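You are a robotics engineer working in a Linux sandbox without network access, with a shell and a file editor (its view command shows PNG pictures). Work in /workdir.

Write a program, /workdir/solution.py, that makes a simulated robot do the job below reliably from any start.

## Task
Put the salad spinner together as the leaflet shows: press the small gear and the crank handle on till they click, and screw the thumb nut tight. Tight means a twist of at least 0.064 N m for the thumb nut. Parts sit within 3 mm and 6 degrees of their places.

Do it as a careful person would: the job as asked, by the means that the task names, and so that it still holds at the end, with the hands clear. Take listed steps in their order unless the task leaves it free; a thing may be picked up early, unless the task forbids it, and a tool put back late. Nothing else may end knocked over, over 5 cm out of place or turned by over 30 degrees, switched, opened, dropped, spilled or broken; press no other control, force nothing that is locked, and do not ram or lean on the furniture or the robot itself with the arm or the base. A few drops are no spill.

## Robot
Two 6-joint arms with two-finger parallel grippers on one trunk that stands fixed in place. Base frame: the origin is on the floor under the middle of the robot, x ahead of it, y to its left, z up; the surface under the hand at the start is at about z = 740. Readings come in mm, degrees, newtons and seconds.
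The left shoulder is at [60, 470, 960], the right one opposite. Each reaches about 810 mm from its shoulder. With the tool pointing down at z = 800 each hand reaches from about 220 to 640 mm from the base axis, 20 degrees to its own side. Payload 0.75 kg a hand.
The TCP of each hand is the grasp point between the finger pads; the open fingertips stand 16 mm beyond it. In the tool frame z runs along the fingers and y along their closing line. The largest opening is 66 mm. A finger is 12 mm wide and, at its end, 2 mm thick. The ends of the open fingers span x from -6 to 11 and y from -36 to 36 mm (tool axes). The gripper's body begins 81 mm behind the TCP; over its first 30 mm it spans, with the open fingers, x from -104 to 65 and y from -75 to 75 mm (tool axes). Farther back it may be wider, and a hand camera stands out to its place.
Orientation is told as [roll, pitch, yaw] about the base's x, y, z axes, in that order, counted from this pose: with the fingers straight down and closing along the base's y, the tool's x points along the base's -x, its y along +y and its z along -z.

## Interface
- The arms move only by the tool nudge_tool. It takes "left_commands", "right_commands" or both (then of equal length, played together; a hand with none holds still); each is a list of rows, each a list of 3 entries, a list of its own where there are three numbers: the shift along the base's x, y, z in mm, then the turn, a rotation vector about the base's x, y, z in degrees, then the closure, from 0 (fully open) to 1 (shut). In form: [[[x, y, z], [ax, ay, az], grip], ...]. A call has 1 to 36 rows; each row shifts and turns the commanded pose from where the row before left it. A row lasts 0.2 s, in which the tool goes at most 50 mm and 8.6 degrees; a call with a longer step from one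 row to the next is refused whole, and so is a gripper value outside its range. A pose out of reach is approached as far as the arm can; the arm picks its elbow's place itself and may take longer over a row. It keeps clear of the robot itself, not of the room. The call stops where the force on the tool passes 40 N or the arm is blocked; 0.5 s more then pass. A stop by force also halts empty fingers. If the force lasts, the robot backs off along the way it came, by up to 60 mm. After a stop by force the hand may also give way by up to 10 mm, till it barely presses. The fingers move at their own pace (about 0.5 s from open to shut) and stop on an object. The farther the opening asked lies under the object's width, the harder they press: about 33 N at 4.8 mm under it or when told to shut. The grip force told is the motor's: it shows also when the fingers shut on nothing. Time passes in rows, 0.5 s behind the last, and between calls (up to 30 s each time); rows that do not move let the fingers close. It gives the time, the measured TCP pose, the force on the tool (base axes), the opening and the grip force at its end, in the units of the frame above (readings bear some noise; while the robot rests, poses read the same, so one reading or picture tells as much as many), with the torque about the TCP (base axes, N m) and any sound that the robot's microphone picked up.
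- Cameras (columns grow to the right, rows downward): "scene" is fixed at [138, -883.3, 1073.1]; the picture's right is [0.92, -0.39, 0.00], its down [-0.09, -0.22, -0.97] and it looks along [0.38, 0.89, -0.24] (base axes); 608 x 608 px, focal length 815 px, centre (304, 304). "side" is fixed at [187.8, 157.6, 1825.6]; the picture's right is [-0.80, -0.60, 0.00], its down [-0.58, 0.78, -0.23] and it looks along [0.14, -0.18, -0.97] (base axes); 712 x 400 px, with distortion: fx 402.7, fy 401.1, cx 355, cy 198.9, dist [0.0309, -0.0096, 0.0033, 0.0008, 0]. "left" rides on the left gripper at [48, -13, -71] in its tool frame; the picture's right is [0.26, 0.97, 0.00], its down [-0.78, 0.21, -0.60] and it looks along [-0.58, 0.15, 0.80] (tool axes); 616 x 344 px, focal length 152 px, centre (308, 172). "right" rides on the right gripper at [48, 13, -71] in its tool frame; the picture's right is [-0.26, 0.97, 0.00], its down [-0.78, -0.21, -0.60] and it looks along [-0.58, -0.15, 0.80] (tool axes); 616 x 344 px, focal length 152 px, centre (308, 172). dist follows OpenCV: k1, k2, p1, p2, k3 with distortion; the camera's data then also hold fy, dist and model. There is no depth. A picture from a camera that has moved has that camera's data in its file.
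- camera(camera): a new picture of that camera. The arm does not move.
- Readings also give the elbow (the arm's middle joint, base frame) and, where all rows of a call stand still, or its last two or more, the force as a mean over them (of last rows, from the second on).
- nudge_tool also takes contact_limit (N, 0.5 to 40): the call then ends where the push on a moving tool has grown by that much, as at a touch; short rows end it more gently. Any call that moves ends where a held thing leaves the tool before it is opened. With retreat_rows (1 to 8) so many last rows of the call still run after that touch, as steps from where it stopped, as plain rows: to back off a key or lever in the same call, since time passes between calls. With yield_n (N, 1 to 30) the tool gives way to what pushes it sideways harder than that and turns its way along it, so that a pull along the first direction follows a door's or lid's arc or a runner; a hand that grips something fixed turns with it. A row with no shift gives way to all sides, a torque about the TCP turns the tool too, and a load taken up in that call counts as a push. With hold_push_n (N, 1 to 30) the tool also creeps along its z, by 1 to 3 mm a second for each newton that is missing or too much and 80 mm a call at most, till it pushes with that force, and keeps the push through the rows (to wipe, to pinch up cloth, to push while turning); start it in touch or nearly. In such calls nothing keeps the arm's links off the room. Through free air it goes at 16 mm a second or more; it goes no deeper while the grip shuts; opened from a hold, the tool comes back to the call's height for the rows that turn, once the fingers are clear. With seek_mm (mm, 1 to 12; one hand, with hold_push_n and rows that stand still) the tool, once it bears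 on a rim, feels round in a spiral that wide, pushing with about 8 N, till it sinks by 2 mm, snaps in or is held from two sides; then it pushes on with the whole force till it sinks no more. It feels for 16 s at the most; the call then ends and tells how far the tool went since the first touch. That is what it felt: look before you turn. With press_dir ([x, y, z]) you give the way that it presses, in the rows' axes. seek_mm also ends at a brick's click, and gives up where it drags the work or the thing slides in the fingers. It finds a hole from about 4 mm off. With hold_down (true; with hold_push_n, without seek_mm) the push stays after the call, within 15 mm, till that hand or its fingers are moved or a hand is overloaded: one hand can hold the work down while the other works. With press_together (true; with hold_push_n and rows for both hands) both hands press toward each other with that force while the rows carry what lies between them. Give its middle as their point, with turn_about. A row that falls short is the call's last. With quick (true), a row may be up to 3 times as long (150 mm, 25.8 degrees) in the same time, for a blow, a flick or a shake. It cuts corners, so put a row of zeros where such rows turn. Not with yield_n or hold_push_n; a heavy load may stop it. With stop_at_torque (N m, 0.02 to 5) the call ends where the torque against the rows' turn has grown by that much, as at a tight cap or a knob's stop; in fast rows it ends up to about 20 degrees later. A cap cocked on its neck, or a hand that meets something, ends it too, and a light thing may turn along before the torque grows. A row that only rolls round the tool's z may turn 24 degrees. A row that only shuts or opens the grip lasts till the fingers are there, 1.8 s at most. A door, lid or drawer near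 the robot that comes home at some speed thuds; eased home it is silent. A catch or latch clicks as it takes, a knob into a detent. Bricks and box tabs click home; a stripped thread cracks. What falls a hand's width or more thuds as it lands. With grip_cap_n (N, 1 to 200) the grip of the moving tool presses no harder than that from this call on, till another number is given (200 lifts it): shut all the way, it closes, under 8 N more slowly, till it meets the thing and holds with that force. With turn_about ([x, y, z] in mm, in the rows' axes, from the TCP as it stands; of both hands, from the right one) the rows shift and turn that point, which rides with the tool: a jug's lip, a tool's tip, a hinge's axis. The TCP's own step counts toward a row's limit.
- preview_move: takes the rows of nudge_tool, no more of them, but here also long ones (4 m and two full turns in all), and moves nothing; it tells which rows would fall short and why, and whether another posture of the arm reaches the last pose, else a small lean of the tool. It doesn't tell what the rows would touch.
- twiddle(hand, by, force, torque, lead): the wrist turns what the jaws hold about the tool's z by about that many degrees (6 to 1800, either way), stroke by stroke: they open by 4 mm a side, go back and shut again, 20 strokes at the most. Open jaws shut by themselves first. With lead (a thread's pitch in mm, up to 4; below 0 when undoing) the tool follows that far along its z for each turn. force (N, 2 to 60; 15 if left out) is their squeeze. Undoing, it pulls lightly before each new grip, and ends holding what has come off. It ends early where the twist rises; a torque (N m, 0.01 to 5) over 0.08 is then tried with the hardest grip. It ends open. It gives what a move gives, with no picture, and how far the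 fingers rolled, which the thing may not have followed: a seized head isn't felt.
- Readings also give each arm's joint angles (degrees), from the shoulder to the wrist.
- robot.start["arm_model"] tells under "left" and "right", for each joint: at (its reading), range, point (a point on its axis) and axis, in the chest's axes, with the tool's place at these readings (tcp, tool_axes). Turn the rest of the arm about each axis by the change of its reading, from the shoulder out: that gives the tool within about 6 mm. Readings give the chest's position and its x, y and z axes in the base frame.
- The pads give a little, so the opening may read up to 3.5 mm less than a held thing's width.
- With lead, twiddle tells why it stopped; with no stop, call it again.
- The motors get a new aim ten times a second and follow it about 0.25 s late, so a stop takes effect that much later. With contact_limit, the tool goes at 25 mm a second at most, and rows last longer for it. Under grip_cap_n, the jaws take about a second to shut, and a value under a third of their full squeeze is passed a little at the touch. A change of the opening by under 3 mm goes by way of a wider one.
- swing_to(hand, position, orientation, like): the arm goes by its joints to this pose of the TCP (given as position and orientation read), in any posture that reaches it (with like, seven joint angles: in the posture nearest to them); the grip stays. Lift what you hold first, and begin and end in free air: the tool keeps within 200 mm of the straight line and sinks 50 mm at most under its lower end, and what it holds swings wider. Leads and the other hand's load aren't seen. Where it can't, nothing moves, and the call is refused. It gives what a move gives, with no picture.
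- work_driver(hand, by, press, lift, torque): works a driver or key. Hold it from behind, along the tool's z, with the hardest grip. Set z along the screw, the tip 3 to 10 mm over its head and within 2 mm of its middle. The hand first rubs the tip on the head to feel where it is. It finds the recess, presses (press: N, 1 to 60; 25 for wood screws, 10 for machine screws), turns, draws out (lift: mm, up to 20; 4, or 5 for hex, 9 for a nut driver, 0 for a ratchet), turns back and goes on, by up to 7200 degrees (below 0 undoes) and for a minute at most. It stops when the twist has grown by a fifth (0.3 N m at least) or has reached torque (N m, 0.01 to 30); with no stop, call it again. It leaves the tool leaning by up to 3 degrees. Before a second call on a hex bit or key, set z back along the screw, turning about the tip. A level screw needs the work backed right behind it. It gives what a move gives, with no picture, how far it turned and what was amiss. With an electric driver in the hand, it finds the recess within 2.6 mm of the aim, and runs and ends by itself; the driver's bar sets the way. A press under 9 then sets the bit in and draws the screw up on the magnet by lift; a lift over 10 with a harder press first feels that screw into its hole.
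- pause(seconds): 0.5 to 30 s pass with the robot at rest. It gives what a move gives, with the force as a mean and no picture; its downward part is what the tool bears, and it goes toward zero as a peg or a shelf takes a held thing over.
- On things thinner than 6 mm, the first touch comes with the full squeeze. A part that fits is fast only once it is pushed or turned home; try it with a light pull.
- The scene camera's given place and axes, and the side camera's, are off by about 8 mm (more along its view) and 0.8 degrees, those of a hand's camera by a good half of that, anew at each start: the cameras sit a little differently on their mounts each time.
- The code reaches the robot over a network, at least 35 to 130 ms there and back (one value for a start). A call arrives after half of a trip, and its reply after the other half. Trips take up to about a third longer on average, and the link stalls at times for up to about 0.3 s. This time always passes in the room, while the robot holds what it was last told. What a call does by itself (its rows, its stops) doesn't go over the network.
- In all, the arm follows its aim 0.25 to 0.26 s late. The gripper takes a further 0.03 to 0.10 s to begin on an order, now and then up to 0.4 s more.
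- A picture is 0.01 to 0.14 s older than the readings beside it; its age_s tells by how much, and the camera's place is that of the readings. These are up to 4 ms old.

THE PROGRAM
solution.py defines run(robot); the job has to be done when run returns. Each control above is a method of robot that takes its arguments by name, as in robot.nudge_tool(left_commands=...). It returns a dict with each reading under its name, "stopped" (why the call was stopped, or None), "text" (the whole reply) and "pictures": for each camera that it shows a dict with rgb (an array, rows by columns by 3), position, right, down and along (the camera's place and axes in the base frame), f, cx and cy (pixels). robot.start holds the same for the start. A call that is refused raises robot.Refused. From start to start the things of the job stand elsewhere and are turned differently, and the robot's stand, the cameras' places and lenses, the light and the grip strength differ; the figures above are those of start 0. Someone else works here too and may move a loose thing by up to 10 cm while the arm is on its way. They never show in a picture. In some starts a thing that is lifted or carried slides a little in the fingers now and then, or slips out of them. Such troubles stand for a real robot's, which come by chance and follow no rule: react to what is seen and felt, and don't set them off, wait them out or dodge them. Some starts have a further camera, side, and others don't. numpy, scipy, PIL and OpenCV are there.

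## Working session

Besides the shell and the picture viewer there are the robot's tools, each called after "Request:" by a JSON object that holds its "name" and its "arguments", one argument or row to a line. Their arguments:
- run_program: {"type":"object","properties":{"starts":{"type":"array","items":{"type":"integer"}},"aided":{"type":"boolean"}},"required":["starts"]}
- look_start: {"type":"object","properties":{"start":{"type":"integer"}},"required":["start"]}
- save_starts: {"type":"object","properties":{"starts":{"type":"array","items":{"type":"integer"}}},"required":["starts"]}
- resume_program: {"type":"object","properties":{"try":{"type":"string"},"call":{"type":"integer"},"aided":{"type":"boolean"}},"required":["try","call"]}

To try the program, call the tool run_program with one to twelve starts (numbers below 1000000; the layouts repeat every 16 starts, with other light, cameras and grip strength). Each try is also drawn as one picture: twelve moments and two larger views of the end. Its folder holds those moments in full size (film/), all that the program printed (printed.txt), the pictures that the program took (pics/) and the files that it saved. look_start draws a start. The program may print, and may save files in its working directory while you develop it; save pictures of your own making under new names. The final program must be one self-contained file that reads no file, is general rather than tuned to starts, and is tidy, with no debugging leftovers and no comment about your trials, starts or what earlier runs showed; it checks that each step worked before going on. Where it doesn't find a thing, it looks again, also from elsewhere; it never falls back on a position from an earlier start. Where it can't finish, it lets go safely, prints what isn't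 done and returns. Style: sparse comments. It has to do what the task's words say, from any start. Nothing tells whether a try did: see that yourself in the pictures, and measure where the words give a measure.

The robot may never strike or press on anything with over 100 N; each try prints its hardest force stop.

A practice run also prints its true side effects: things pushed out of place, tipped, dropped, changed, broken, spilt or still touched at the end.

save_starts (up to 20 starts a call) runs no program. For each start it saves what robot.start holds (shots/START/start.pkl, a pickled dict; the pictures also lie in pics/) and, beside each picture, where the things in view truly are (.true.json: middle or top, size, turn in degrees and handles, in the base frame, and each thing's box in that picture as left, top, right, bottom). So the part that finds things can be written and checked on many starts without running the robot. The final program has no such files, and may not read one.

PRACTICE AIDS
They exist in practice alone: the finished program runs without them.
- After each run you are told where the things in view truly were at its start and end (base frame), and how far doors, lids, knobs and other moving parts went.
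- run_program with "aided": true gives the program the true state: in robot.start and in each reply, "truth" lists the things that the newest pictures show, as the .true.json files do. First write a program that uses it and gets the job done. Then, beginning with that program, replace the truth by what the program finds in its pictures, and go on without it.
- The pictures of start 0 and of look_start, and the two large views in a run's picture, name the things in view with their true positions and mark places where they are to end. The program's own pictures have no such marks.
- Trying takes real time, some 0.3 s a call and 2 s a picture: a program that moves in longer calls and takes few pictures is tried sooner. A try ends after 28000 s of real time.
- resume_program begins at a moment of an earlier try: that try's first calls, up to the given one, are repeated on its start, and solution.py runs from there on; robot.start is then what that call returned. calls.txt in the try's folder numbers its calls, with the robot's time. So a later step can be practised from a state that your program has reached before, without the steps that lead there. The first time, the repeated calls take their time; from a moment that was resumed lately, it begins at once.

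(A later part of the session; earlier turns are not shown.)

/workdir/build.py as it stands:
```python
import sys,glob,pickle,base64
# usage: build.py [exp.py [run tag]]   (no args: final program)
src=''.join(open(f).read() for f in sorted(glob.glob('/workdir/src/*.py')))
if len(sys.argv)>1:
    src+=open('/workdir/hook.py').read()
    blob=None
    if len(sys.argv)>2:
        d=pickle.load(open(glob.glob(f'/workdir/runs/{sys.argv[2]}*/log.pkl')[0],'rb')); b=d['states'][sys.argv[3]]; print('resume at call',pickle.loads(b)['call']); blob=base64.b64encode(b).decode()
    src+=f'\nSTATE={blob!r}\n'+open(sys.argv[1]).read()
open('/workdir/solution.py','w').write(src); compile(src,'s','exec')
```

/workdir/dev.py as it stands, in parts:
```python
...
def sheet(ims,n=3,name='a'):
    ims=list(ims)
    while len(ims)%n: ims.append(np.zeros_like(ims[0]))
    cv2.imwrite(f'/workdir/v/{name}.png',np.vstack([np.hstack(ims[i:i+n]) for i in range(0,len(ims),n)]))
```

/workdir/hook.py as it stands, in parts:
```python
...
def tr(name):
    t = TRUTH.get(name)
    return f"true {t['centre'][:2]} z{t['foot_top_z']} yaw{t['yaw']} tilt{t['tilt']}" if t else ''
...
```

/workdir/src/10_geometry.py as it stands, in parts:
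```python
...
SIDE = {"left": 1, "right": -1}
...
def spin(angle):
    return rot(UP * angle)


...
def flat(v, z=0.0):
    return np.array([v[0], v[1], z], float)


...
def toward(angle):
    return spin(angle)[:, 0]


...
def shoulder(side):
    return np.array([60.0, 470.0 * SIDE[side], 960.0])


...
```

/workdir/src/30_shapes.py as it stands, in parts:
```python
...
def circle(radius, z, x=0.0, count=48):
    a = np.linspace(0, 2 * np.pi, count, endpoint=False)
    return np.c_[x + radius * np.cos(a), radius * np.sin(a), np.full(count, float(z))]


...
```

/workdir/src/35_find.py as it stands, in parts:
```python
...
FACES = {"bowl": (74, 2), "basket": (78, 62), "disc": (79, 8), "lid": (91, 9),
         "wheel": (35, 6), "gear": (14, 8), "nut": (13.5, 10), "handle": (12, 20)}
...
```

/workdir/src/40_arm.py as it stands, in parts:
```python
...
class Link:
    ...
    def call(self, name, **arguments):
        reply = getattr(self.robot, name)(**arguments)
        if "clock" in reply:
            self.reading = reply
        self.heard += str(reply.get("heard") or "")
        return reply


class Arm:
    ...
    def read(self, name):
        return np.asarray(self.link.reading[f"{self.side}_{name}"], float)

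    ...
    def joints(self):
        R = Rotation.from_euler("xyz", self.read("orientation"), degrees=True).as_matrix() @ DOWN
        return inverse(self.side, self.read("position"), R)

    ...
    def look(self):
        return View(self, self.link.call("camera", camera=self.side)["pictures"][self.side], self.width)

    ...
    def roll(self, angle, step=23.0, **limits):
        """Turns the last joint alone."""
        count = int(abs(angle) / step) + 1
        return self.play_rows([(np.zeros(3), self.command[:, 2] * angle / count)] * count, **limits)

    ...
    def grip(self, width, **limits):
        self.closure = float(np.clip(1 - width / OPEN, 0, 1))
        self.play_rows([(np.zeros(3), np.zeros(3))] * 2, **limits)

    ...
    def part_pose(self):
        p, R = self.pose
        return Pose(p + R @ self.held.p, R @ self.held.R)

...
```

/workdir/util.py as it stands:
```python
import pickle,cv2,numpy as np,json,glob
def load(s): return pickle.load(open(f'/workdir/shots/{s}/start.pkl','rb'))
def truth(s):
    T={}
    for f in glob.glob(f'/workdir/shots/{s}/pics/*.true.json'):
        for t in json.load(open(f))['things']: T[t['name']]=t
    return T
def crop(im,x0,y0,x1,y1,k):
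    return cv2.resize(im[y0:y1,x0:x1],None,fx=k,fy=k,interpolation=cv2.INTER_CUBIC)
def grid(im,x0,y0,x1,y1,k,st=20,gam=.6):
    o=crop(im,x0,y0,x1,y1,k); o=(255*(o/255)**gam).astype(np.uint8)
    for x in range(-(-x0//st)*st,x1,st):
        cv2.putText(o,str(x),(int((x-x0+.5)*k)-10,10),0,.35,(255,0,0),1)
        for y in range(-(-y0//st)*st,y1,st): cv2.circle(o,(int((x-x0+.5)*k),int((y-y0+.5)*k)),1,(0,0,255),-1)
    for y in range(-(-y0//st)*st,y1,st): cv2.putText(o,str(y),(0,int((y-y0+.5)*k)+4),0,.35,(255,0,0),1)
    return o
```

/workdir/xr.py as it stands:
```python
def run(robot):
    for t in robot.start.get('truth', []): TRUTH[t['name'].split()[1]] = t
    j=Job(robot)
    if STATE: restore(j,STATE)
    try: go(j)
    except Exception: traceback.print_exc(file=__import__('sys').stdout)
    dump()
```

```bash
cd /workdir; cat runs/025*/printed.txt | cut -c1-220
```

```text
start  [  0.37   0.5  873.47] tilt [-0.66  0.67] q6 -2 F [-0.8 -2.2  5.5] T -0.01 w 25.9 26.6 [355.0, -37.0] z[871.0, 885.0] yaw9.0 tilt0 [384.0, 4.0]  yaw-125.0 tilt0 333.7
relax  [  0.97   0.69 874.57] tilt [-0.63  0.54] q6 -2 F [-5.9 -7.1 -4. ] T -0.01 w 25.9 26.4 [355.0, -37.0] z[872.0, 886.0] yaw9.0 tilt0 [385.0, 4.0]  yaw-125.0 tilt0 334.6
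turn   [  0.4    2.11 877.87] tilt [-0.84  0.45] q6 150 F [ 0.4  0.5 -0.9] T -0.04 w 25.6 16.9 [355.0, -35.0] z[875.0, 889.0] yaw-143.0 tilt1 [386.0, 4.0]  yaw-128.0 tilt1 337.2
open   [  0.31   2.61 878.67] tilt [-0.84  0.45] q6 150 F [-6.2 -7.7 -1.6] T 0.04 w 36.1 0.0 [354.0, -37.0] z[870.0, 884.0] yaw-143.0 tilt0 [385.0, 3.0]  yaw-128.0 tilt0 338.4
dip    [  0.29   1.4  866.2 ] tilt [-1.8   0.94] q6 150 F [ 0.   0.5 -0.6] T 0.0 w 36.1 0.0 [354.0, -37.0] z[870.0, 884.0] yaw-143.0 tilt0 [385.0, 3.0]  yaw-128.0 tilt0 340.1
back   [  1.88   0.78 867.1 ] tilt [-1.55  1.13] q6 -150 F [ 0.8 -0.4 -0.7] T -0.04 w 36.1 0.1 [354.0, -37.0] z[870.0, 884.0] yaw-143.0 tilt0 [385.0, 3.0]  yaw-128.0 tilt0 343.6
== s0 at call 7 clock 345.0 pics 0
turn   [  0.49   1.7  865.9 ] tilt [-1.61  0.82] q6 150 F [-1.4 -1.8 -2.9] T 0.01 w 26.1 12.4 [355.0, -39.0] z[869.0, 884.0] yaw-81.0 tilt1 [387.0, 1.0]  yaw-128.0 tilt1 349.0
open   [  0.69   1.59 866.1 ] tilt [-1.62  0.72] q6 150 F [ 2.   3.3 -0.1] T 0.01 w 36.2 0.0 [355.0, -38.0] z[869.0, 883.0] yaw-81.0 tilt0 [387.0, 2.0]  yaw-128.0 tilt0 350.2
dip    [  1.3    1.99 868.19] tilt [-1.34  0.49] q6 150 F [5.6 8.7 0.8] T 0.0 w 36.2 0.0 [355.0, -38.0] z[869.0, 883.0] yaw-81.0 tilt0 [387.0, 2.0]  yaw-128.0 tilt0 351.9
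back   [  3.29   1.38 872.89] tilt [-1.38  0.76] q6 -150 F [-4.1 -6.3 -2. ] T 0.01 w 36.2 0.1 [355.0, -38.0] z[869.0, 883.0] yaw-81.0 tilt0 [387.0, 2.0]  yaw-128.0 tilt0 355.3
== s1 at call 13 clock 357.0 pics 0
turn   [  0.32   3.4  871.58] tilt [-1.04  0.46] q6 150 F [-0.7 -0.8 -0.2] T 0.04 w 25.8 13.0 [355.0, -37.0] z[868.0, 883.0] yaw-20.0 tilt0 [388.0, 2.0]  yaw-130.0 tilt0 361.4
open   [  1.     2.09 871.59] tilt [-1.26  0.28] q6 150 F [0.  1.2 0. ] T -0.01 w 36.2 0.1 [355.0, -37.0] z[868.0, 882.0] yaw-20.0 tilt0 [388.0, 2.0]  yaw-130.0 tilt0 362.6
back   [  2.51   2.69 874.57] tilt [-0.85  0.56] q6 -150 F [ 0.5  0.8 -0.7] T -0.02 w 36.2 0.0 [355.0, -37.0] z[868.0, 882.0] yaw-20.0 tilt0 [388.0, 2.0]  yaw-130.0 tilt0 366.1
== s2 at call 17 clock 367.8 pics 0
turn   [  0.21   2.9  873.77] tilt [-0.84  0.45] q6 150 F [-0.9  0.1 -1. ] T 0.0 w 25.9 13.3 [355.0, -37.0] z[867.0, 882.0] yaw40.0 tilt1 [388.0, 2.0]  yaw-131.0 tilt1 372.4
open   [  1.6    2.09 873.78] tilt [-0.94  0.46] q6 150 F [-0.4 -0.6 -0.2] T 0.04 w 35.9 0.0 [355.0, -36.0] z[867.0, 881.0] yaw40.0 tilt0 [388.0, 2.0]  yaw-131.0 tilt0 373.7
dip    [  1.98   0.98 867.09] tilt [-1.53  0.61] q6 150 F [1.8 2.9 0.2] T 0.03 w 35.9 0.0 [355.0, -36.0] z[867.0, 881.0] yaw40.0 tilt0 [388.0, 2.0]  yaw-131.0 tilt0 375.4
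back   [  3.16  -0.03 867.49] tilt [-1.51  0.81] q6 -150 F [-1.3 -2.6 -0.6] T -0.02 w 35.9 0.1 [355.0, -36.0] z[867.0, 881.0] yaw40.0 tilt0 [388.0, 2.0]  yaw-131.0 tilt0 378.8
== s3 at call 23 clock 380.2 pics 0
turn   [  1.39   1.39 869.29] tilt [-1.43  0.7 ] q6 150 F [-4.7 -6.  -0.7] T -0.02 w 26.2 15.8 [356.0, -37.0] z[868.0, 883.0] yaw102.0 tilt2 [389.0, 1.0]  yaw-130.0 tilt2 384.9
open   [  0.58   0.8  869.2 ] tilt [-1.61  0.91] q6 150 F [-4.8 -6.6 -1.6] T 0.0 w 36.1 0.0 [356.0, -37.0] z[866.0, 880.0] yaw102.0 tilt0 [389.0, 2.0]  yaw-130.0 tilt0 387.0
back   [  2.27   0.08 869.89] tilt [-1.46  0.95] q6 -149 F [-5.  -8.  -1.5] T 0.02 w 36.1 0.1 [356.0, -37.0] z[866.0, 880.0] yaw102.0 tilt0 [389.0, 2.0]  yaw-130.0 tilt0 390.4
== s4 at call 27 clock 391.9 pics 0
turn   [  0.79   1.69 869.79] tilt [-1.34  0.49] q6 150 F [-5.  -7.3 -0.7] T 0.04 w 25.8 15.8 [355.0, -37.0] z[866.0, 880.0] yaw162.0 tilt1 [389.0, 1.0]  yaw-130.0 tilt1 398.5
open   [  0.29   1.   870.1 ] tilt [-1.63  0.71] q6 150 F [-4.  -6.6 -2.9] T 0.04 w 36.1 0.0 [356.0, -37.0] z[865.0, 879.0] yaw162.0 tilt0 [388.0, 2.0]  yaw-130.0 tilt0 400.6
back   [  2.99   1.88 871.38] tilt [-1.16  0.53] q6 -150 F [-4.1 -6.4 -0.7] T -0.01 w 36.1 0.0 [356.0, -37.0] z[865.0, 879.0] yaw162.0 tilt0 [388.0, 2.0]  yaw-130.0 tilt0 404.1
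== s5 at call 31 clock 405.5 pics 0
turn   [  0.91   3.   871.18] tilt [-0.93  0.56] q6 150 F [-4.8 -6.8 -0.1] T 0.02 w 25.8 16.3 [355.0, -37.0] z[864.0, 879.0] yaw-138.0 tilt1 [389.0, 2.0]  yaw-131.0 tilt1 414.1
open   [  0.3    2.5  871.09] tilt [-1.22  0.78] q6 150 F [-2.9 -4.4 -1.5] T -0.01 w 36.0 0.1 [355.0, -37.0] z[864.0, 878.0] yaw-138.0 tilt0 [388.0, 2.0]  yaw-130.0 tilt0 416.6
back   [  1.49   1.59 869.88] tilt [-1.16  0.53] q6 -149 F [-1.9 -3.1 -1.1] T 0.04 w 36.0 0.1 [355.0, -37.0] z[864.0, 878.0] yaw-138.0 tilt0 [388.0, 2.0]  yaw-130.0 tilt0 420.2
== s6 at call 35 clock 421.6 pics 0
   [36] stopped in row 23 (right hand): the torque grew by the amount asked; the commanded pose is now the measured one
turn   [ -2.37   4.33 870.09] tilt [-1.24  0.65] q6 70 F [-5.  -7.2  0.1] T -0.05 w 26.2 12.4 [353.0, -34.0] z[864.0, 878.0] yaw1.0 tilt0 [388.0, 2.0]  yaw-134.0 tilt0 427.0
rest   [ -2.37   4.23 870.19] tilt [-1.24  0.65] q6 70 F [-4.6 -7.1 -0.3] T -0.05 w 26.2 13.0 [353.0, -34.0] z[864.0, 878.0] yaw1.0 tilt0 [388.0, 2.0]  yaw-134.0 tilt0 428.1
rest   [ -2.27   4.33 870.29] tilt [-1.24  0.65] q6 70 F [-4.8 -4.9 -0.1] T 0.0 w 26.2 12.8 [353.0, -34.0] z[864.0, 878.0] yaw1.0 tilt0 [388.0, 2.0]  yaw-134.0 tilt0 429.3
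rest   [ -2.27   4.33 870.29] tilt [-1.24  0.65] q6 70 F [-3.7 -5.3  0.6] T -0.03 w 26.2 13.0 [353.0, -34.0] z[864.0, 878.0] yaw2.0 tilt0 [388.0, 3.0]  yaw-134.0 tilt0 430.4
rest   [ -2.16   4.43 870.39] tilt [-1.24  0.65] q6 70 F [-4.2 -4.7  0.9] T -0.02 w 26.2 12.7 [353.0, -34.0] z[864.0, 878.0] yaw2.0 tilt0 [388.0, 3.0]  yaw-134.0 tilt0 431.5
== tight at call 41 clock 431.5 pics 1
```

```bash
cd /workdir && cat xr.py - > x8.py <<'E'
def go(j):
    arm=j.arms['right']; stud=arm.part_pose().p
    def st(tag,r=None):
        p,R=arm.pose; print(f'{tag:6}',p-flat(stud,15.65),'q6',round(arm.joints[5],1),'F',arm.read('ft_force'),'T',arm.read('torque')[2],'w',arm.width,arm.read('grasp_force'),tr('nut')[5:],tr('lid')[5:18],tr('lid')[34:],tr('wheel')[34:],tr('bowl')[5:18],tr('bowl')[34:])
    st('start')
    for k in range(8):
        arm.roll(3,3.1); st('turn')
    arm.grip(36); st('open'); arm.roll(-120); arm.grip(0,grip_cap_n=200); st('grip')
    for k in range(12):
        arm.roll(3,3.1); st('turn')
    arm.grip(36); st('open'); arm.roll(-40); arm.look(); st('back')
    r=j.link.call('twiddle',hand='right',by=90,force=15,torque=0.075,lead=1.25); st('twid')
    arm.look(); st('end')
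E
python3 build.py x8.py 025 'tight'
```

```text
resume at call 41
```

Request:
{"name": "resume_program", "arguments": {
  "try": "025_start4",
  "call": 322,
  "aided": true
}}

```text
start 4: the program ran to its end; ended at 466 s after 28 calls; force stops 0; side effects: sp nut is still touched; picture: runs/026_start4/film.png
truly, at the start (base frame, mm): spinner bowl middle [420.0, -29.0, 783.0], turned 83.0 degrees; spinner basket middle [429.0, 288.0, 776.0], turned -89.0 degrees; drive disc middle [584.0, 187.0, 766.0], turned -89.0 degrees; spinner lid middle [552.0, -310.0, 771.0], turned -90.0 degrees; crank wheel middle [372.0, -429.0, 762.0], turned 149.0 degrees; small gear middle [306.0, -170.0, 747.0], turned -55.0 degrees; thumb nut middle [422.0, -301.0, 751.0], turned -22.0 degrees; crank handle middle [334.0, -263.0, 759.0], turned -91.0 degrees; black parts tray middle [490.0, -355.0, 746.0], turned -90.0 degrees; grey parts tray middle [505.0, 240.0, 746.0], turned -89.0 degrees; green napkin middle [497.0, -686.0, 758.0]
truly, at the end (base frame, mm): spinner bowl middle [409.0, -24.0, 783.0], turned 58.0 degrees; spinner basket middle [409.0, -24.0, 781.0], turned -146.0 degrees; drive disc middle [409.0, -23.0, 829.0], turned -146.0 degrees; spinner lid middle [409.0, -22.0, 847.0], turned 176.0 degrees; crank wheel middle [349.0, -16.0, 859.0], turned 165.0 degrees; small gear middle [409.0, -23.0, 848.0], turned -21.0 degrees; thumb nut middle [358.0, -18.0, 870.0], turned -50.0 degrees; crank handle middle [334.0, -263.0, 759.0], turned -91.0 degrees; grey parts tray middle [505.0, 240.0, 746.0], turned -89.0 degrees; black parts tray middle [490.0, -355.0, 746.0], turned -90.0 degrees
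  yaw74.0 tilt0
turn   [ -1.6    5.22 871.58] q6 -17.8 F [-3.8 -4.8 -0.1] T 0.12 w 25.8 27.5 [352.0, -28.0] z[863.0, 877.0] yaw-29.0 tilt0 [400.0, -12.0 ] yaw-163.0 tilt0 ] yaw-167.0 tilt0 [401.0, -11.0 ] yaw71.0 tilt0
turn   [ -0.71   4.81 871.68] q6 -14.9 F [-2.  -2.8 -0.1] T 0.11 w 25.8 26.8 [353.0, -28.0] z[863.0, 878.0] yaw-32.0 tilt0 [402.0, -15.0 ] yaw-166.0 tilt0 ] yaw-170.0 tilt0 [403.0, -14.0 ] yaw68.0 tilt0
turn   [  0.48   4.1  871.88] q6 -11.5 F [1.1 2.5 1.4] T 0.07 w 25.8 27.4 [354.0, -29.0] z[863.0, 878.0] yaw-36.0 tilt1 [404.0, -19.0 ] yaw-169.0 tilt1 ] yaw-174.0 tilt1 [406.0, -17.0 ] yaw64.0 tilt1
turn   [  1.98   4.38 871.27] q6 -8.3 F [3.  5.1 3.6] T 0.04 w 25.8 26.8 [356.0, -29.0] z[863.0, 877.0] yaw-39.0 tilt0 [406.0, -22.0 ] yaw-173.0 tilt0 ] yaw-177.0 tilt0 [408.0, -21.0 ] yaw61.0 tilt0
turn   [  2.48   4.18 871.17] q6 -6.2 F [6.1 6.2 4.2] T 0.27 w 25.8 26.6 [356.0, -29.0] z[863.0, 877.0] yaw-41.0 tilt0 [407.0, -24.0 ] yaw-175.0 tilt0 ] yaw-179.0 tilt0 [408.0, -22.0 ] yaw59.0 tilt0
turn   [  2.68   4.38 871.07] q6 -3.9 F [ 7.1 10.   5.7] T 0.36 w 25.8 26.9 [357.0, -28.0] z[863.0, 877.0] yaw-42.0 tilt0 [407.0, -24.0 ] yaw-175.0 tilt0 ] yaw-180.0 tilt0 [408.0, -23.0 ] yaw59.0 tilt0
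turn   [  2.19   4.78 871.07] q6 -0.4 F [6.6 9.1 8. ] T 0.29 w 25.9 27.8 [357.0, -28.0] z[863.0, 877.0] yaw-43.0 tilt0 [407.0, -25.0 ] yaw-176.0 tilt0 ] yaw179.0 tilt0 [408.0, -23.0 ] yaw59.0 tilt0
turn   [  1.49   4.79 871.17] q6 3.4 F [3.9 5.5 6.9] T 0.15 w 25.1 27.0 [357.0, -27.0] z[863.0, 877.0] yaw-43.0 tilt0 [408.0, -24.0 ] yaw-177.0 tilt0 ] yaw178.0 tilt0 [408.0, -23.0 ] yaw59.0 tilt0
open   [  1.29   5.19 871.07] q6 3.4 F [3.  6.4 1.2] T 0.03 w 35.6 0.1 [357.0, -27.0] z[863.0, 877.0] yaw-43.0 tilt0 [408.0, -24.0 ] yaw-177.0 tilt0 ] yaw178.0 tilt0 [408.0, -23.0 ] yaw59.0 tilt0
back   [ -0.35   1.01 871.29] q6 -35.4 F [-5.6 -7.4 -1.5] T -0.02 w 35.6 0.1 [357.0, -27.0] z[863.0, 877.0] yaw-43.0 tilt0 [408.0, -24.0 ] yaw-177.0 tilt0 ] yaw178.0 tilt0 [408.0, -23.0 ] yaw59.0 tilt0
   [27] fingers rolled: 0.0
   [27] strokes: 1
   [27] stopped: the grip shut on nothing
twid   [ -2.45   1.03 871.59] q6 -3.1 F [-0.3  1.4  1.9] T 0.04 w 0.0 6.8 [358.0, -18.0] z[863.0, 877.0] yaw-50.0 tilt0 [409.0, -22.0 ] yaw176.0 tilt0 ] yaw165.0 tilt0 [409.0, -24.0 ] yaw58.0 tilt0
end    [ -2.45   1.03 871.59] q6 -3.1 F [-0.3  1.4  1.9] T 0.04 w 0.0 6.8 [358.0, -18.0] z[863.0, 877.0] yaw-50.0 tilt0 [409.0, -22.0 ] yaw176.0 tilt0 ] yaw165.0 tilt0 [409.0, -24.0 ] yaw58.0 tilt0
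```

```bash
cd /workdir; cat runs/026*/printed.txt | cut -c1-240
```

```text
start  [  0.54   0.38 867.89] q6 65.6 F [-2.4 -4.8  0.7] T 0.01 w 26.0 15.5 [353.0, -35.0] z[864.0, 878.0] yaw5.0 tilt1 [388.0, 2.0]  yaw-133.0 tilt1 ] yaw-134.0 tilt1 [388.0, 3.0]  yaw87.0 tilt0
turn   [  0.45   1.48 866.88] q6 67.6 F [3.  6.  1.1] T 0.06 w 26.0 15.8 [353.0, -34.0] z[863.0, 877.0] yaw3.0 tilt0 [389.0, 2.0]  yaw-135.0 tilt0 ] yaw-136.0 tilt0 [388.0, 3.0]  yaw87.0 tilt0
turn   [ -1.13   2.1  867.29] q6 70.8 F [-4.  -3.2 -0.6] T 0.05 w 26.0 15.8 [352.0, -33.0] z[864.0, 878.0] yaw0.0 tilt0 [389.0, 1.0]  yaw-137.0 tilt0 ] yaw-139.0 tilt0 [388.0, 3.0]  yaw87.0 tilt0
turn   [ -2.32   3.01 867.39] q6 73.4 F [-1.8 -1.   0.3] T 0.11 w 26.0 16.2 [350.0, -32.0] z[864.0, 878.0] yaw-3.0 tilt0 [389.0, 1.0]  yaw-139.0 tilt0 ] yaw-140.0 tilt0 [388.0, 3.0]  yaw87.0 tilt0
turn   [ -2.52   3.11 867.39] q6 76.3 F [ 0.8  1.4 -0.2] T 0.15 w 26.0 15.6 [350.0, -32.0] z[864.0, 878.0] yaw-5.0 tilt0 [389.0, 1.0]  yaw-139.0 tilt0 ] yaw-141.0 tilt0 [388.0, 3.0]  yaw87.0 tilt0
turn   [ -3.7    4.03 867.59] q6 78.9 F [-1.4  1.  -0.2] T 0.22 w 26.0 15.4 [349.0, -31.0] z[864.0, 878.0] yaw-8.0 tilt1 [389.0, 0.0]  yaw-142.0 tilt0 ] yaw-143.0 tilt0 [389.0, 2.0]  yaw86.0 tilt0
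turn   [ -3.8    4.33 867.69] q6 82.1 F [-0.6  0.1  0.4] T 0.17 w 26.0 15.3 [349.0, -31.0] z[864.0, 878.0] yaw-11.0 tilt1 [391.0, -2.0]  yaw-145.0 tilt1 ] yaw-147.0 tilt1 [390.0, 0.0]  yaw84.0 tilt0
turn   [ -3.19   4.62 867.59] q6 85.5 F [2.2 4.9 0.9] T 0.15 w 26.0 16.0 [350.0, -31.0] z[864.0, 878.0] yaw-14.0 tilt1 [393.0, -4.0]  yaw-148.0 tilt1 ] yaw-150.0 tilt1 [393.0, -2.0]  yaw81.0 tilt0
turn   [ -3.19   4.62 867.58] q6 88.6 F [0.  1.  0.4] T 0.14 w 26.0 15.4 [350.0, -31.0] z[864.0, 878.0] yaw-17.0 tilt1 [394.0, -6.0]  yaw-151.0 tilt1 ] yaw-153.0 tilt1 [395.0, -4.0]  yaw79.0 tilt0
open   [  0.66   1.78 867.48] q6 89.3 F [-0.5  0.1 -0.1] T 0.0 w 35.9 0.0 [351.0, -30.0] z[863.0, 877.0] yaw-17.0 tilt0 [395.0, -6.0]  yaw-151.0 tilt0 ] yaw-154.0 tilt0 [395.0, -4.0]  yaw79.0 tilt0
grip   [ -0.54   1.71 871.49] q6 -31.6 F [-4.9 -6.8 -0.1] T 0.0 w 25.9 27.0 [352.0, -31.0] z[863.0, 877.0] yaw-15.0 tilt0 [396.0, -5.0]  yaw-149.0 tilt0 ] yaw-152.0 tilt0 [395.0, -4.0]  yaw79.0 tilt0
turn   [ -1.73   2.72 871.49] q6 -29.7 F [-3.3 -3.9  0.3] T 0.17 w 25.8 27.3 [351.0, -30.0] z[863.0, 877.0] yaw-17.0 tilt0 [396.0, -6.0]  yaw-151.0 tilt0 ] yaw-154.0 tilt0 [395.0, -4.0]  yaw79.0 tilt0
turn   [ -2.61   3.93 871.38] q6 -27.0 F [-1.1  0.3  2.1] T 0.16 w 25.8 26.3 [350.0, -29.0] z[863.0, 877.0] yaw-20.0 tilt0 [396.0, -6.0]  yaw-154.0 tilt0 ] yaw-157.0 tilt0 [396.0, -4.0]  yaw78.0 tilt0
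turn   [ -2.49   5.53 871.28] q6 -24.9 F [2.  4.3 3.4] T 0.31 w 25.8 26.8 [351.0, -27.0] z[863.0, 877.0] yaw-22.0 tilt0 [397.0, -6.0]  yaw-155.0 tilt0 ] yaw-160.0 tilt0 [396.0, -5.0]  yaw77.0 tilt0
turn   [ -2.69   5.63 871.28] q6 -20.9 F [-0.8  0.3 -0.4] T 0.11 w 25.8 26.8 [351.0, -27.0] z[863.0, 877.0] yaw-26.0 tilt0 [398.0, -9.0]  yaw-160.0 tilt0 ] yaw-164.0 tilt0 [399.0, -8.0]  yaw74.0 tilt0
turn   [ -1.6    5.22 871.58] q6 -17.8 F [-3.8 -4.8 -0.1] T 0.12 w 25.8 27.5 [352.0, -28.0] z[863.0, 877.0] yaw-29.0 tilt0 [400.0, -12.0 ] yaw-163.0 tilt0 ] yaw-167.0 tilt0 [401.0, -11.0 ] yaw71.0 tilt0
turn   [ -0.71   4.81 871.68] q6 -14.9 F [-2.  -2.8 -0.1] T 0.11 w 25.8 26.8 [353.0, -28.0] z[863.0, 878.0] yaw-32.0 tilt0 [402.0, -15.0 ] yaw-166.0 tilt0 ] yaw-170.0 tilt0 [403.0, -14.0 ] yaw68.0 tilt0
turn   [  0.48   4.1  871.88] q6 -11.5 F [1.1 2.5 1.4] T 0.07 w 25.8 27.4 [354.0, -29.0] z[863.0, 878.0] yaw-36.0 tilt1 [404.0, -19.0 ] yaw-169.0 tilt1 ] yaw-174.0 tilt1 [406.0, -17.0 ] yaw64.0 tilt1
turn   [  1.98   4.38 871.27] q6 -8.3 F [3.  5.1 3.6] T 0.04 w 25.8 26.8 [356.0, -29.0] z[863.0, 877.0] yaw-39.0 tilt0 [406.0, -22.0 ] yaw-173.0 tilt0 ] yaw-177.0 tilt0 [408.0, -21.0 ] yaw61.0 tilt0
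turn   [  2.48   4.18 871.17] q6 -6.2 F [6.1 6.2 4.2] T 0.27 w 25.8 26.6 [356.0, -29.0] z[863.0, 877.0] yaw-41.0 tilt0 [407.0, -24.0 ] yaw-175.0 tilt0 ] yaw-179.0 tilt0 [408.0, -22.0 ] yaw59.0 tilt0
turn   [  2.68   4.38 871.07] q6 -3.9 F [ 7.1 10.   5.7] T 0.36 w 25.8 26.9 [357.0, -28.0] z[863.0, 877.0] yaw-42.0 tilt0 [407.0, -24.0 ] yaw-175.0 tilt0 ] yaw-180.0 tilt0 [408.0, -23.0 ] yaw59.0 tilt0
turn   [  2.19   4.78 871.07] q6 -0.4 F [6.6 9.1 8. ] T 0.29 w 25.9 27.8 [357.0, -28.0] z[863.0, 877.0] yaw-43.0 tilt0 [407.0, -25.0 ] yaw-176.0 tilt0 ] yaw179.0 tilt0 [408.0, -23.0 ] yaw59.0 tilt0
turn   [  1.49   4.79 871.17] q6 3.4 F [3.9 5.5 6.9] T 0.15 w 25.1 27.0 [357.0, -27.0] z[863.0, 877.0] yaw-43.0 tilt0 [408.0, -24.0 ] yaw-177.0 tilt0 ] yaw178.0 tilt0 [408.0, -23.0 ] yaw59.0 tilt0
open   [  1.29   5.19 871.07] q6 3.4 F [3.  6.4 1.2] T 0.03 w 35.6 0.1 [357.0, -27.0] z[863.0, 877.0] yaw-43.0 tilt0 [408.0, -24.0 ] yaw-177.0 tilt0 ] yaw178.0 tilt0 [408.0, -23.0 ] yaw59.0 tilt0
back   [ -0.35   1.01 871.29] q6 -35.4 F [-5.6 -7.4 -1.5] T -0.02 w 35.6 0.1 [357.0, -27.0] z[863.0, 877.0] yaw-43.0 tilt0 [408.0, -24.0 ] yaw-177.0 tilt0 ] yaw178.0 tilt0 [408.0, -23.0 ] yaw59.0 tilt0
   [27] fingers rolled: 0.0
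   [27] strokes: 1
   [27] stopped: the grip shut on nothing
twid   [ -2.45   1.03 871.59] q6 -3.1 F [-0.3  1.4  1.9] T 0.04 w 0.0 6.8 [358.0, -18.0] z[863.0, 877.0] yaw-50.0 tilt0 [409.0, -22.0 ] yaw176.0 tilt0 ] yaw165.0 tilt0 [409.0, -24.0 ] yaw58.0 tilt0
end    [ -2.45   1.03 871.59] q6 -3.1 F [-0.3  1.4  1.9] T 0.04 w 0.0 6.8 [358.0, -18.0] z[863.0, 877.0] yaw-50.0 tilt0 [409.0, -22.0 ] yaw176.0 tilt0 ] yaw165.0 tilt0 [409.0, -24.0 ] yaw58.0 tilt0
```

```bash
cd /workdir && cat > t21.py <<'E'
from dev import *
ims=[]
for s in range(16):
    T=truth(s); im=np.full((330,560,3),255,np.uint8); k=.42
    P=lambda x,y:(int(280-y*k),int(330-(x-100)*k))
    for side in SIDE:
        for r,c in ((570,(0,160,0)),(610,(0,160,255))): cv2.circle(im,P(*shoulder(side)[:2]),int(r*k),c,1,cv2.LINE_AA)
    for n,t in T.items():
        x,y=t['centre'][:2]; w=n.split()[1]
        if 'tray' in n:
            sz=t['size']; R=spin(t['yaw']); c=[P(*(np.array([x,y,0])+R@[a*sz[0]/2,b*sz[1]/2,0])[:2]) for a,b in ((1,1),(1,-1),(-1,-1),(-1,1))]
            cv2.polylines(im,[np.array(c)],True,(80,80,80),1,cv2.LINE_AA)
        elif w in FACES:
            r=88 if w=='bowl' else FACES[w][0]
            c=np.array([x,y,0.])
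            if w=='wheel': c=c-9.9*toward(t['yaw']); cv2.line(im,P(*c[:2]),P(*(c+57*toward(t['yaw']))[:2]),(0,120,0),2)
            if w=='lid': cv2.circle(im,P(*(c+49.5*toward(t['yaw']))[:2]),3,(0,0,0),-1)
            col=dict(bowl=(255,0,0),basket=(0,160,0),disc=(0,128,255),lid=(150,150,150),wheel=(0,120,0),gear=(0,128,255),nut=(0,0,255),handle=(255,0,255))[w]
            cv2.circle(im,P(*c[:2]),int(r*k),col,2 if r>30 else -1,cv2.LINE_AA)
    cv2.putText(im,str(s),(5,20),0,.7,(0,0,0),2); cv2.rectangle(im,(0,0),(559,329),(0,0,0),1); ims.append(im[40:])
sheet(ims,3)
E
python3 t21.py
```

```text
(no output)
```

View /workdir/v/a.png

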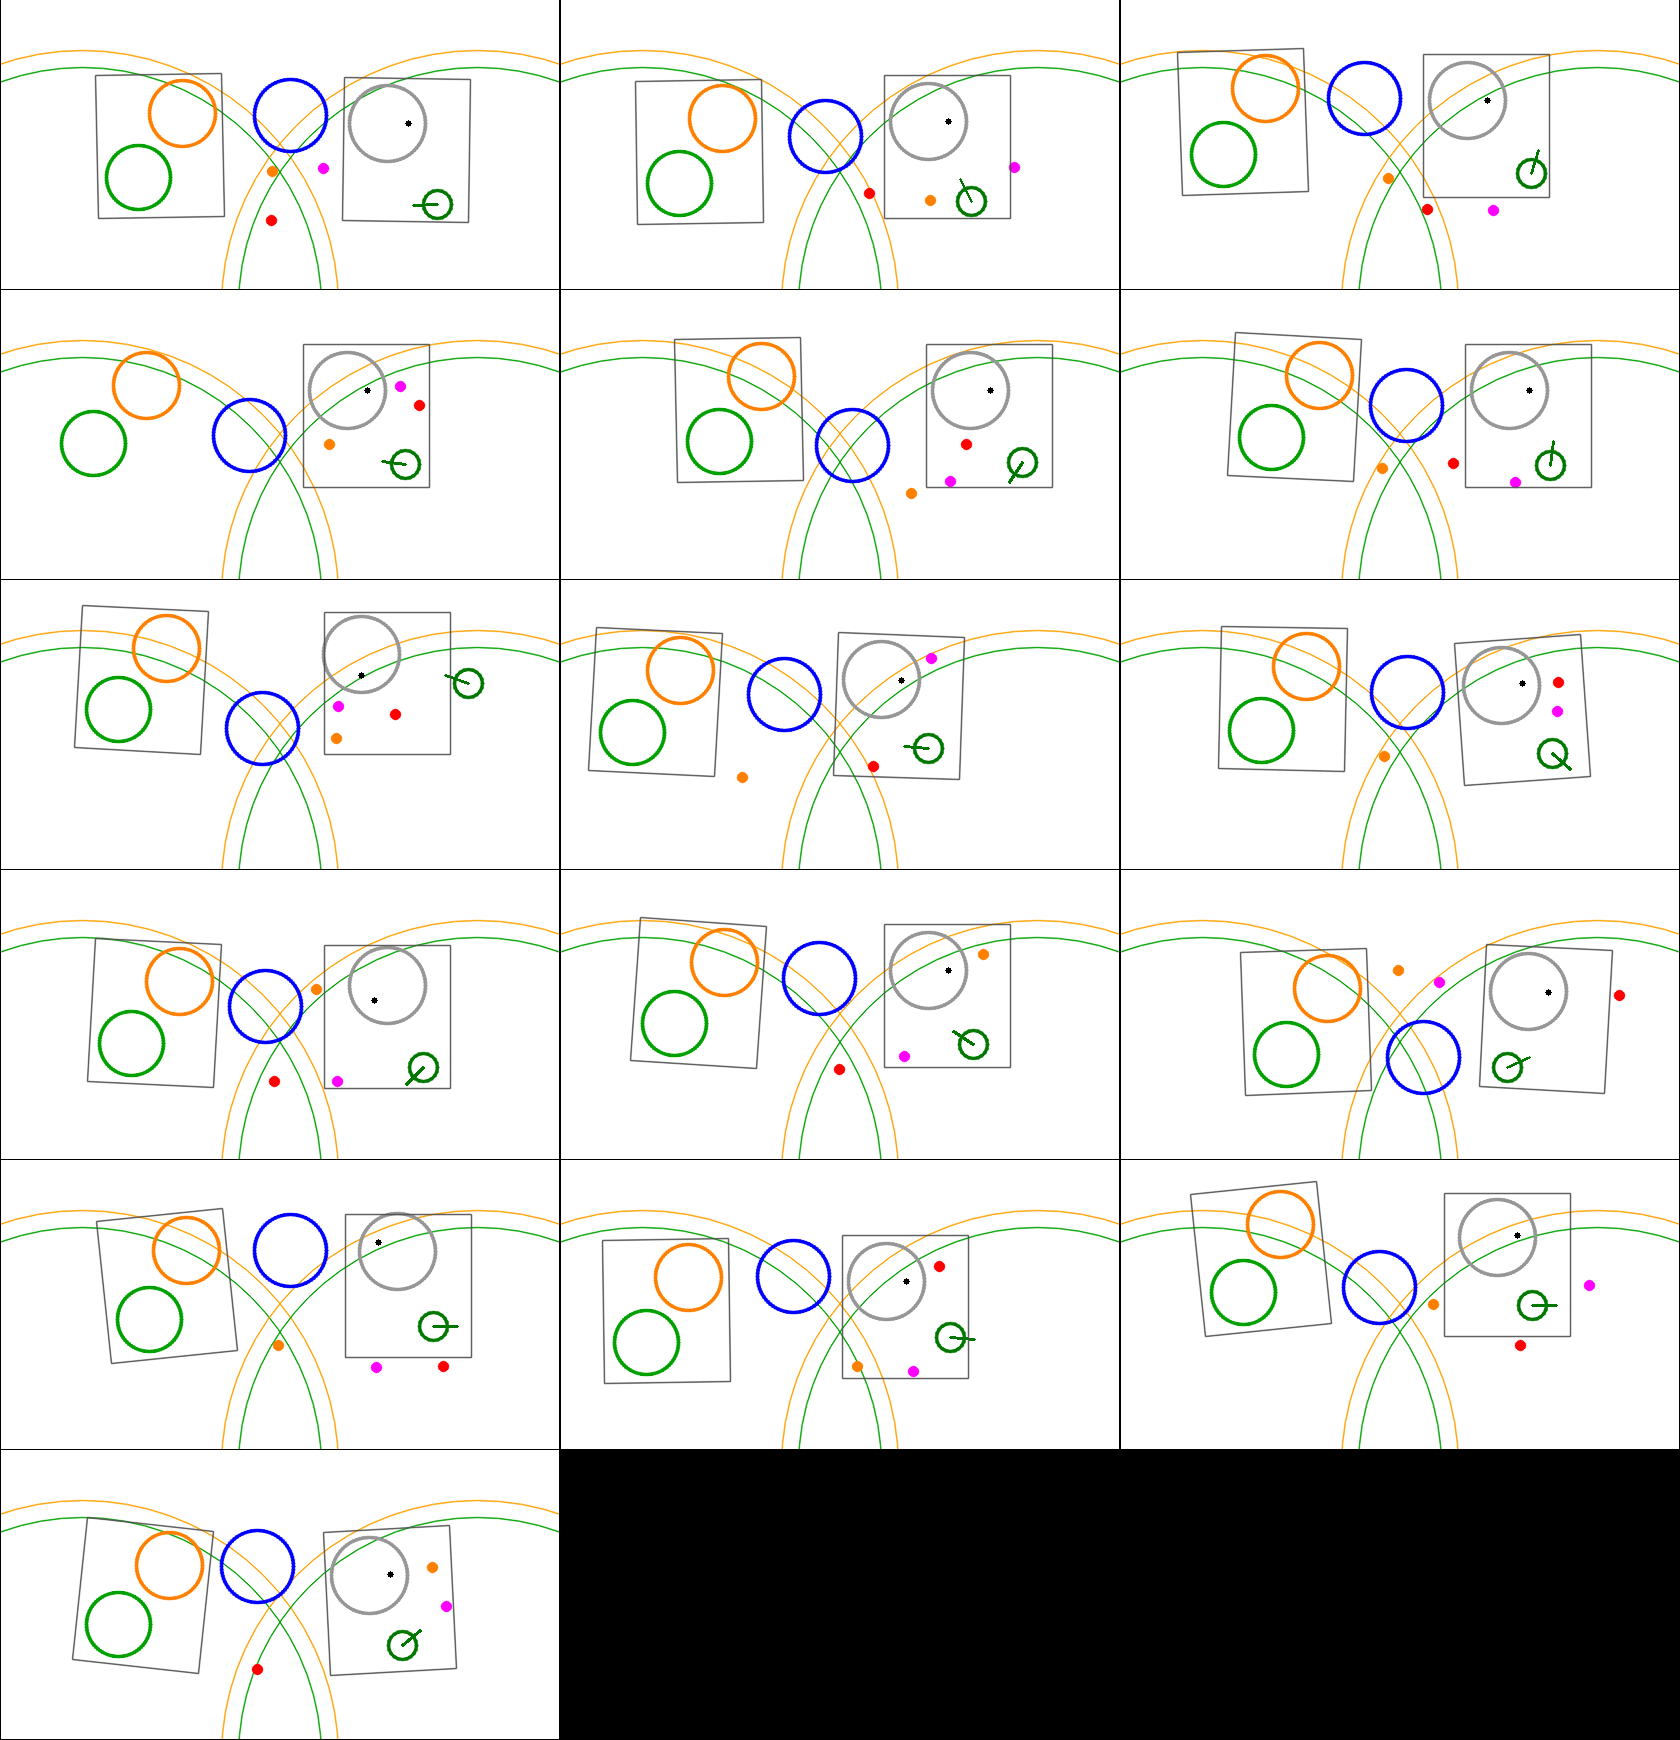

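```bash
cd /workdir && cut -c1-200 runs/014*/printed.txt | tail -42; cut -c1-200 runs/015*/printed.txt; grep -n "bowl" runs/013*/printed.txt | head; ls runs
```

```text
bowl [421.15 -34.59 743.39] tilt [ 0.28 -0.24] yaw -0.0 s0.91/186 true [420.0, -29.0] z[740.0, 826.0] yaw83.0 tilt0
basket [432.66 283.   745.14] tilt [-0.2  0.3] yaw -0.0 s0.98/146 true [429.0, 288.0] z[744.0, 808.0] yaw-89.0 tilt0
disc [587.3  180.6  744.95] tilt [-0.11 -0.19] yaw 0.0 s1.00/106 true [584.0, 187.0] z[744.0, 788.0] yaw-89.0 tilt0
lid [ 550.68 -315.85  745.58] tilt [-0.04  0.31] yaw -90.0 s1.00/158 true [552.0, -310.0] z[744.0, 798.0] yaw-90.0 tilt0
wheel [ 377.23 -440.08  743.51] tilt [-0.02 -0.01] yaw 148.0 s0.65/108 true [372.0, -429.0] z[744.0, 781.0] yaw149.0 tilt0
gear [ 305.04 -173.64  741.51] tilt [-0.01  0.02] yaw 3.7 s0.72/46 true [306.0, -170.0] z[740.0, 754.0] yaw-55.0 tilt0
nut [ 421.12 -305.81  741.77] tilt [-0.01 -0.02] yaw 0.0 s1.00/23 true [422.0, -301.0] z[744.0, 758.0] yaw-22.0 tilt0
handle [ 334.38 -267.88  742.56] tilt [-0.01 -0.02] yaw 0.0 s0.96/26 true [334.0, -263.0] z[744.0, 774.0] yaw-91.0 tilt0
left [ 0.12  0.04 -0.15  1.28 -1.43 -0.39] [1.18 1.14 1.12] [ 0.58 -0.09  0.27]
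right [-0.63 -0.05  0.21 -0.21  0.16  2.  ] [0.95 0.95 0.96] [-0.17  0.04 -0.22]
== survey at call 25 clock 45.6 pics 10
true [384.0, 3.0] z[740.0, 826.0] yaw86.0 tilt0
== bowl at call 43 clock 80.2 pics 11
target [385.19  -1.38 743.88] tilt [-1.08  0.28] yaw -0.0 s0.98/255 true [384.0, 3.0] z[740.0, 826.0] yaw86.0 tilt0
held 3 24.6 [ 4.24 -0.   29.36] [432.41 285.06 767.41] tilt [-0.67  0.32] yaw 0.0 s0.00/0 true [430.0, 289.0] z[768.0, 833.0] yaw-89.0 tilt0
meas [386.53  -2.2  849.52] tilt [ 0.23 -0.65] yaw -29.2 s0.34/112 24.6 [ 3.32  0.13 29.38] true [385.0, 2.0] z[849.0, 915.0] yaw-118.0 tilt1
low [385.57  -2.11 772.56] tilt [-0.18  0.02] yaw -28.9 s0.00/0 true [385.0, 2.0] z[773.0, 838.0] yaw-117.0 tilt0
aim [386.21  -3.87 772.  ] tilt [-0.69 -0.46] yaw -28.6 s0.00/0 true [386.0, 1.0] z[772.0, 838.0] yaw-117.0 tilt0
dip [384.09  -0.93 763.25] tilt [-0.03  0.  ] yaw -28.5 s0.00/0 true [384.0, 3.0] z[763.0, 829.0] yaw-117.0 tilt0
push 5.167386143406702 [384.45  -1.32 748.16] tilt [-0.27 -0.19] yaw -28.8 s0.00/0 true [384.0, 3.0] z[749.0, 813.0] yaw-117.0 tilt0
after [383.81   0.1  749.18] tilt [1.87 0.47] yaw 0.0 s0.94/181 true [384.0, 3.0] z[749.0, 813.0] yaw-117.0 tilt0
== basket at call 80 clock 123.6 pics 15
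target [383.43   0.43 749.25] tilt [1.86 1.01] yaw 0.0 s0.98/176 true [384.0, 3.0] z[749.0, 813.0] yaw-117.0 tilt0
held 3 11.1 [ 4.43  0.   25.96] [586.5  181.46 767.84] tilt [-0.02 -0.19] yaw -0.2 s0.00/0 true [584.0, 187.0] z[768.0, 812.0] yaw-89.0 tilt0
meas [379.27   3.26 852.88] tilt [0.25 0.52] yaw -26.8 s0.92/98 11.1 [ 4.19  0.13 26.72] true [379.0, 7.0] z[853.0, 898.0] yaw-115.0 tilt0
low [383.26   0.9  818.93] tilt [0.06 0.11] yaw -26.7 s0.00/0 true [383.0, 5.0] z[819.0, 864.0] yaw-115.0 tilt0
aim [383.62   0.45 815.83] tilt [-0.07 -0.22] yaw -26.7 s0.00/0 true [383.0, 4.0] z[816.0, 862.0] yaw-115.0 tilt0
dip [383.59   0.29 813.42] tilt [ 0.01 -0.17] yaw -26.7 s0.00/0 true [383.0, 4.0] z[813.0, 859.0] yaw-115.0 tilt0
push 5.349110328550751 [383.94  -0.34 806.35] tilt [-0.32 -0.4 ] yaw -26.7 s0.00/0 true [383.0, 4.0] z[806.0, 852.0] yaw-115.0 tilt0
after [383.17  -1.27 806.56] tilt [0.2  0.04] yaw 0.0 s1.00/181 true [383.0, 3.0] z[807.0, 851.0] yaw-115.0 tilt0
== disc at call 113 clock 158.0 pics 19
target [386.3   -2.02 807.03] tilt [0.12 0.06] yaw 0.0 s0.96/162 true [383.0, 3.0] z[807.0, 851.0] yaw-115.0 tilt0
held 5 29.5 [ 4.55  0.   25.92] [ 552.13 -317.27  764.13] tilt [0.24 0.42] yaw -89.7 s0.00/0 true [552.0, -310.0] z[764.0, 820.0] yaw-89.0 tilt0
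meas [386.73  -4.39 877.76] tilt [-2.07 -0.53] yaw -124.4 s0.74/100 29.5 [ 4.87  0.04 25.97] true [382.0, 2.0] z[871.0, 937.0] yaw-124.0 tilt3
low [384.92  -2.17 858.05] tilt [0.19 0.1 ] yaw -124.8 s0.00/0 true [381.0, 4.0] z[856.0, 912.0] yaw-124.0 tilt0
aim [387.13  -1.01 855.13] tilt [ 0.36 -0.37] yaw -125.2 s0.00/0 true [383.0, 4.0] z[853.0, 910.0] yaw-125.0 tilt1
dip [387.1   -3.14 846.1 ] tilt [-0.55 -0.12] yaw -125.1 s0.00/0 true [383.0, 3.0] z[843.0, 902.0] yaw-125.0 tilt1
push 6.373473974407148 [386.38  -2.6  820.56] tilt [0.28 0.05] yaw -124.7 s0.00/0 true [383.0, 3.0] z[820.0, 874.0] yaw-124.0 tilt0
after [385.3   -1.97 820.65] tilt [ 0.36 -0.22] yaw -126.0 s0.89/167 true [382.0, 3.0] z[820.0, 874.0] yaw-124.0 tilt0
== lid at call 148 clock 200.1 pics 23
held 30.9 [ 3.49  0.   17.72] [ 308.83 -170.14  764.18] tilt [ 0.19 -0.05] yaw 3.5 s0.00/0 true [306.0, -167.0] z[765.0, 778.0] yaw-55.0 tilt0
held [ 3.8  -0.44 18.26] [383.21  -3.1  887.91] tilt [-4.04  3.7 ] yaw 69.8 s0.89/76 true [378.0, 2.0] z[888.0, 903.0] yaw11.0 tilt1
   lid [384.98  -1.77 820.85] tilt [ 0.59 -0.16] yaw -126.0 s1.00/152 peg [384.49  -1.89 851.84] 0.8888888888888888 8
held [ 3.55 -0.57 18.77] [393.79   7.53 884.6 ] tilt [ 1.24 -0.76] yaw 69.0 s0.96/80 true [388.0, 11.0] z[884.0, 901.0] yaw10.0 tilt4
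   lid [384.98  -2.38 820.58] tilt [ 0.51 -0.08] yaw -126.0 s0.83/119 peg [384.96  -3.17 851.58] 0.5925925925925926 16
held [ 3.46 -0.58 18.69] [400.02  17.87 864.42] tilt [ 1.39 -1.06] yaw 68.8 s0.94/80 true [394.0, 22.0] z[864.0, 880.0] yaw9.0 tilt3
   lid [384.71  -1.87 820.8 ] tilt [0.55 0.04] yaw -126.0 s0.73/104 peg [385.11  -2.87 851.8 ] 0.47058823529411764 16
held [ 3.52 -0.46 18.36] [360.51 -34.86 874.27] tilt [ 1.71 -1.45] yaw 68.1 s0.80/67 true [355.0, -31.0] z[874.0, 889.0] yaw9.0 tilt3
   lid [386.88  -5.78 826.1 ] tilt [0.39 0.1 ] yaw -126.0 s0.67/122 peg [386.93  -5.99 857.1 ] 0.0 0
== hover at call 20 clock 221.5 pics 5
low [385.12  -3.46 856.68] tilt [-0.02  0.1 ] yaw 68.5 s0.00/0 true [380.0, 1.0] z[857.0, 871.0] yaw9.0 tilt1
aim [385.56  -1.85 856.27] tilt [ 0.04 -0.54] yaw 68.9 s0.00/0 true [380.0, 2.0] z[857.0, 871.0] yaw9.0 tilt2
== aimed at call 26 clock 227.3 pics 5
dip [384.98  -4.13 850.12] tilt [-0.79 -0.34] yaw 69.0 s0.00/0 [-5.  -6.4  2.6] true [380.0, 0.0] z[850.0, 865.0] yaw9.0 tilt2
    [386.87  -3.56 846.59] tilt [-0.21 -0.37] yaw 68 [1.9 2.6 2.3] true [382.0, 1.0] z[847.0, 862.0] yaw9.0 tilt2 true [383.0, 1.0] z[
    [386.16  -4.32 841.51] tilt [-0.41 -0.12] yaw 68 [-1.1 -1.7  4.4] true [381.0, 0.0] z[842.0, 856.0] yaw9.0 tilt1 true [382.0, 0.0] z[
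   [30] heard: snap
    [387.09  -2.37 840.38] tilt [ 0.09 -0.45] yaw 68 [ 4.7  5.8 12.4] true [382.0, 2.0] z[841.0, 855.0] yaw9.0 tilt1 true [382.0, 1.0] z[
    [387.38  -2.22 840.37] tilt [ 0.23 -0.43] yaw 68 [ 4.6  5.4 11.2] true [382.0, 2.0] z[841.0, 855.0] yaw9.0 tilt1 true [382.0, 1.0] z[
    [387.39  -2.4  840.27] tilt [ 0.31 -0.49] yaw 68 [ 0.4  0.  13.5] true [382.0, 2.0] z[841.0, 855.0] yaw9.0 tilt1 true [382.0, 1.0] z[
    [387.1   -2.77 840.26] tilt [ 0.39 -0.54] yaw 68 [ 2.2  2.7 16. ] true [382.0, 1.0] z[841.0, 855.0] yaw9.0 tilt1 true [382.0, 1.0] z[
    [387.2   -2.67 840.16] tilt [ 0.39 -0.54] yaw 68 [-3.9 -5.4 18.3] true [382.0, 1.0] z[841.0, 855.0] yaw9.0 tilt1 true [382.0, 1.0] z[
    [387.92  -2.75 840.06] tilt [ 0.47 -0.6 ] yaw 68 [ 1.3  1.  23.7] true [383.0, 1.0] z[841.0, 855.0] yaw9.0 tilt0 true [382.0, 1.0] z[
    [387.8   -2.78 839.96] tilt [ 0.39 -0.54] yaw 68 [ 2.1  1.3 27. ] true [383.0, 1.0] z[841.0, 855.0] yaw9.0 tilt0 true [382.0, 1.0] z[
    [386.23  -5.23 827.63] tilt [-0.68  0.19] yaw 68 [-0.2 -2.1 23. ] true [382.0, 0.0] z[841.0, 855.0] yaw8.0 tilt0 true [382.0, 0.0] z[
    [386.3   -5.41 827.73] tilt [-0.62  0.28] yaw 68 [5.6 8.9 2.9] true [382.0, 0.0] z[841.0, 855.0] yaw8.0 tilt0 true [382.0, 0.0] z[
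left -10.190044408672179
[-0.26 -0.52  6.39]
after [387.17  -3.25 839.58] tilt [-0.05 -0.04] yaw 7.8 s0.82/64 true [382.0, 1.0] z[841.0, 855.0] yaw9.0 tilt0 true [382.0, 2.0] z[820.0, 874.0] yaw-128.0 tilt0
== gear at call 44 clock 243.2 pics 7
002_start13
003_start0
004_start0
005_start0
006_start0
006_start5
007_start0
008_start0
009_start12
009_start13
009_start15
009_start2
010_start4
011_start4
012_start4
013_start4
014_start4
015_start4
016_start4
017_start4
018_start4
019_start4
020_start4
021_start4
022_start4
023_start4
024_start4
025_start4
026_start4
```

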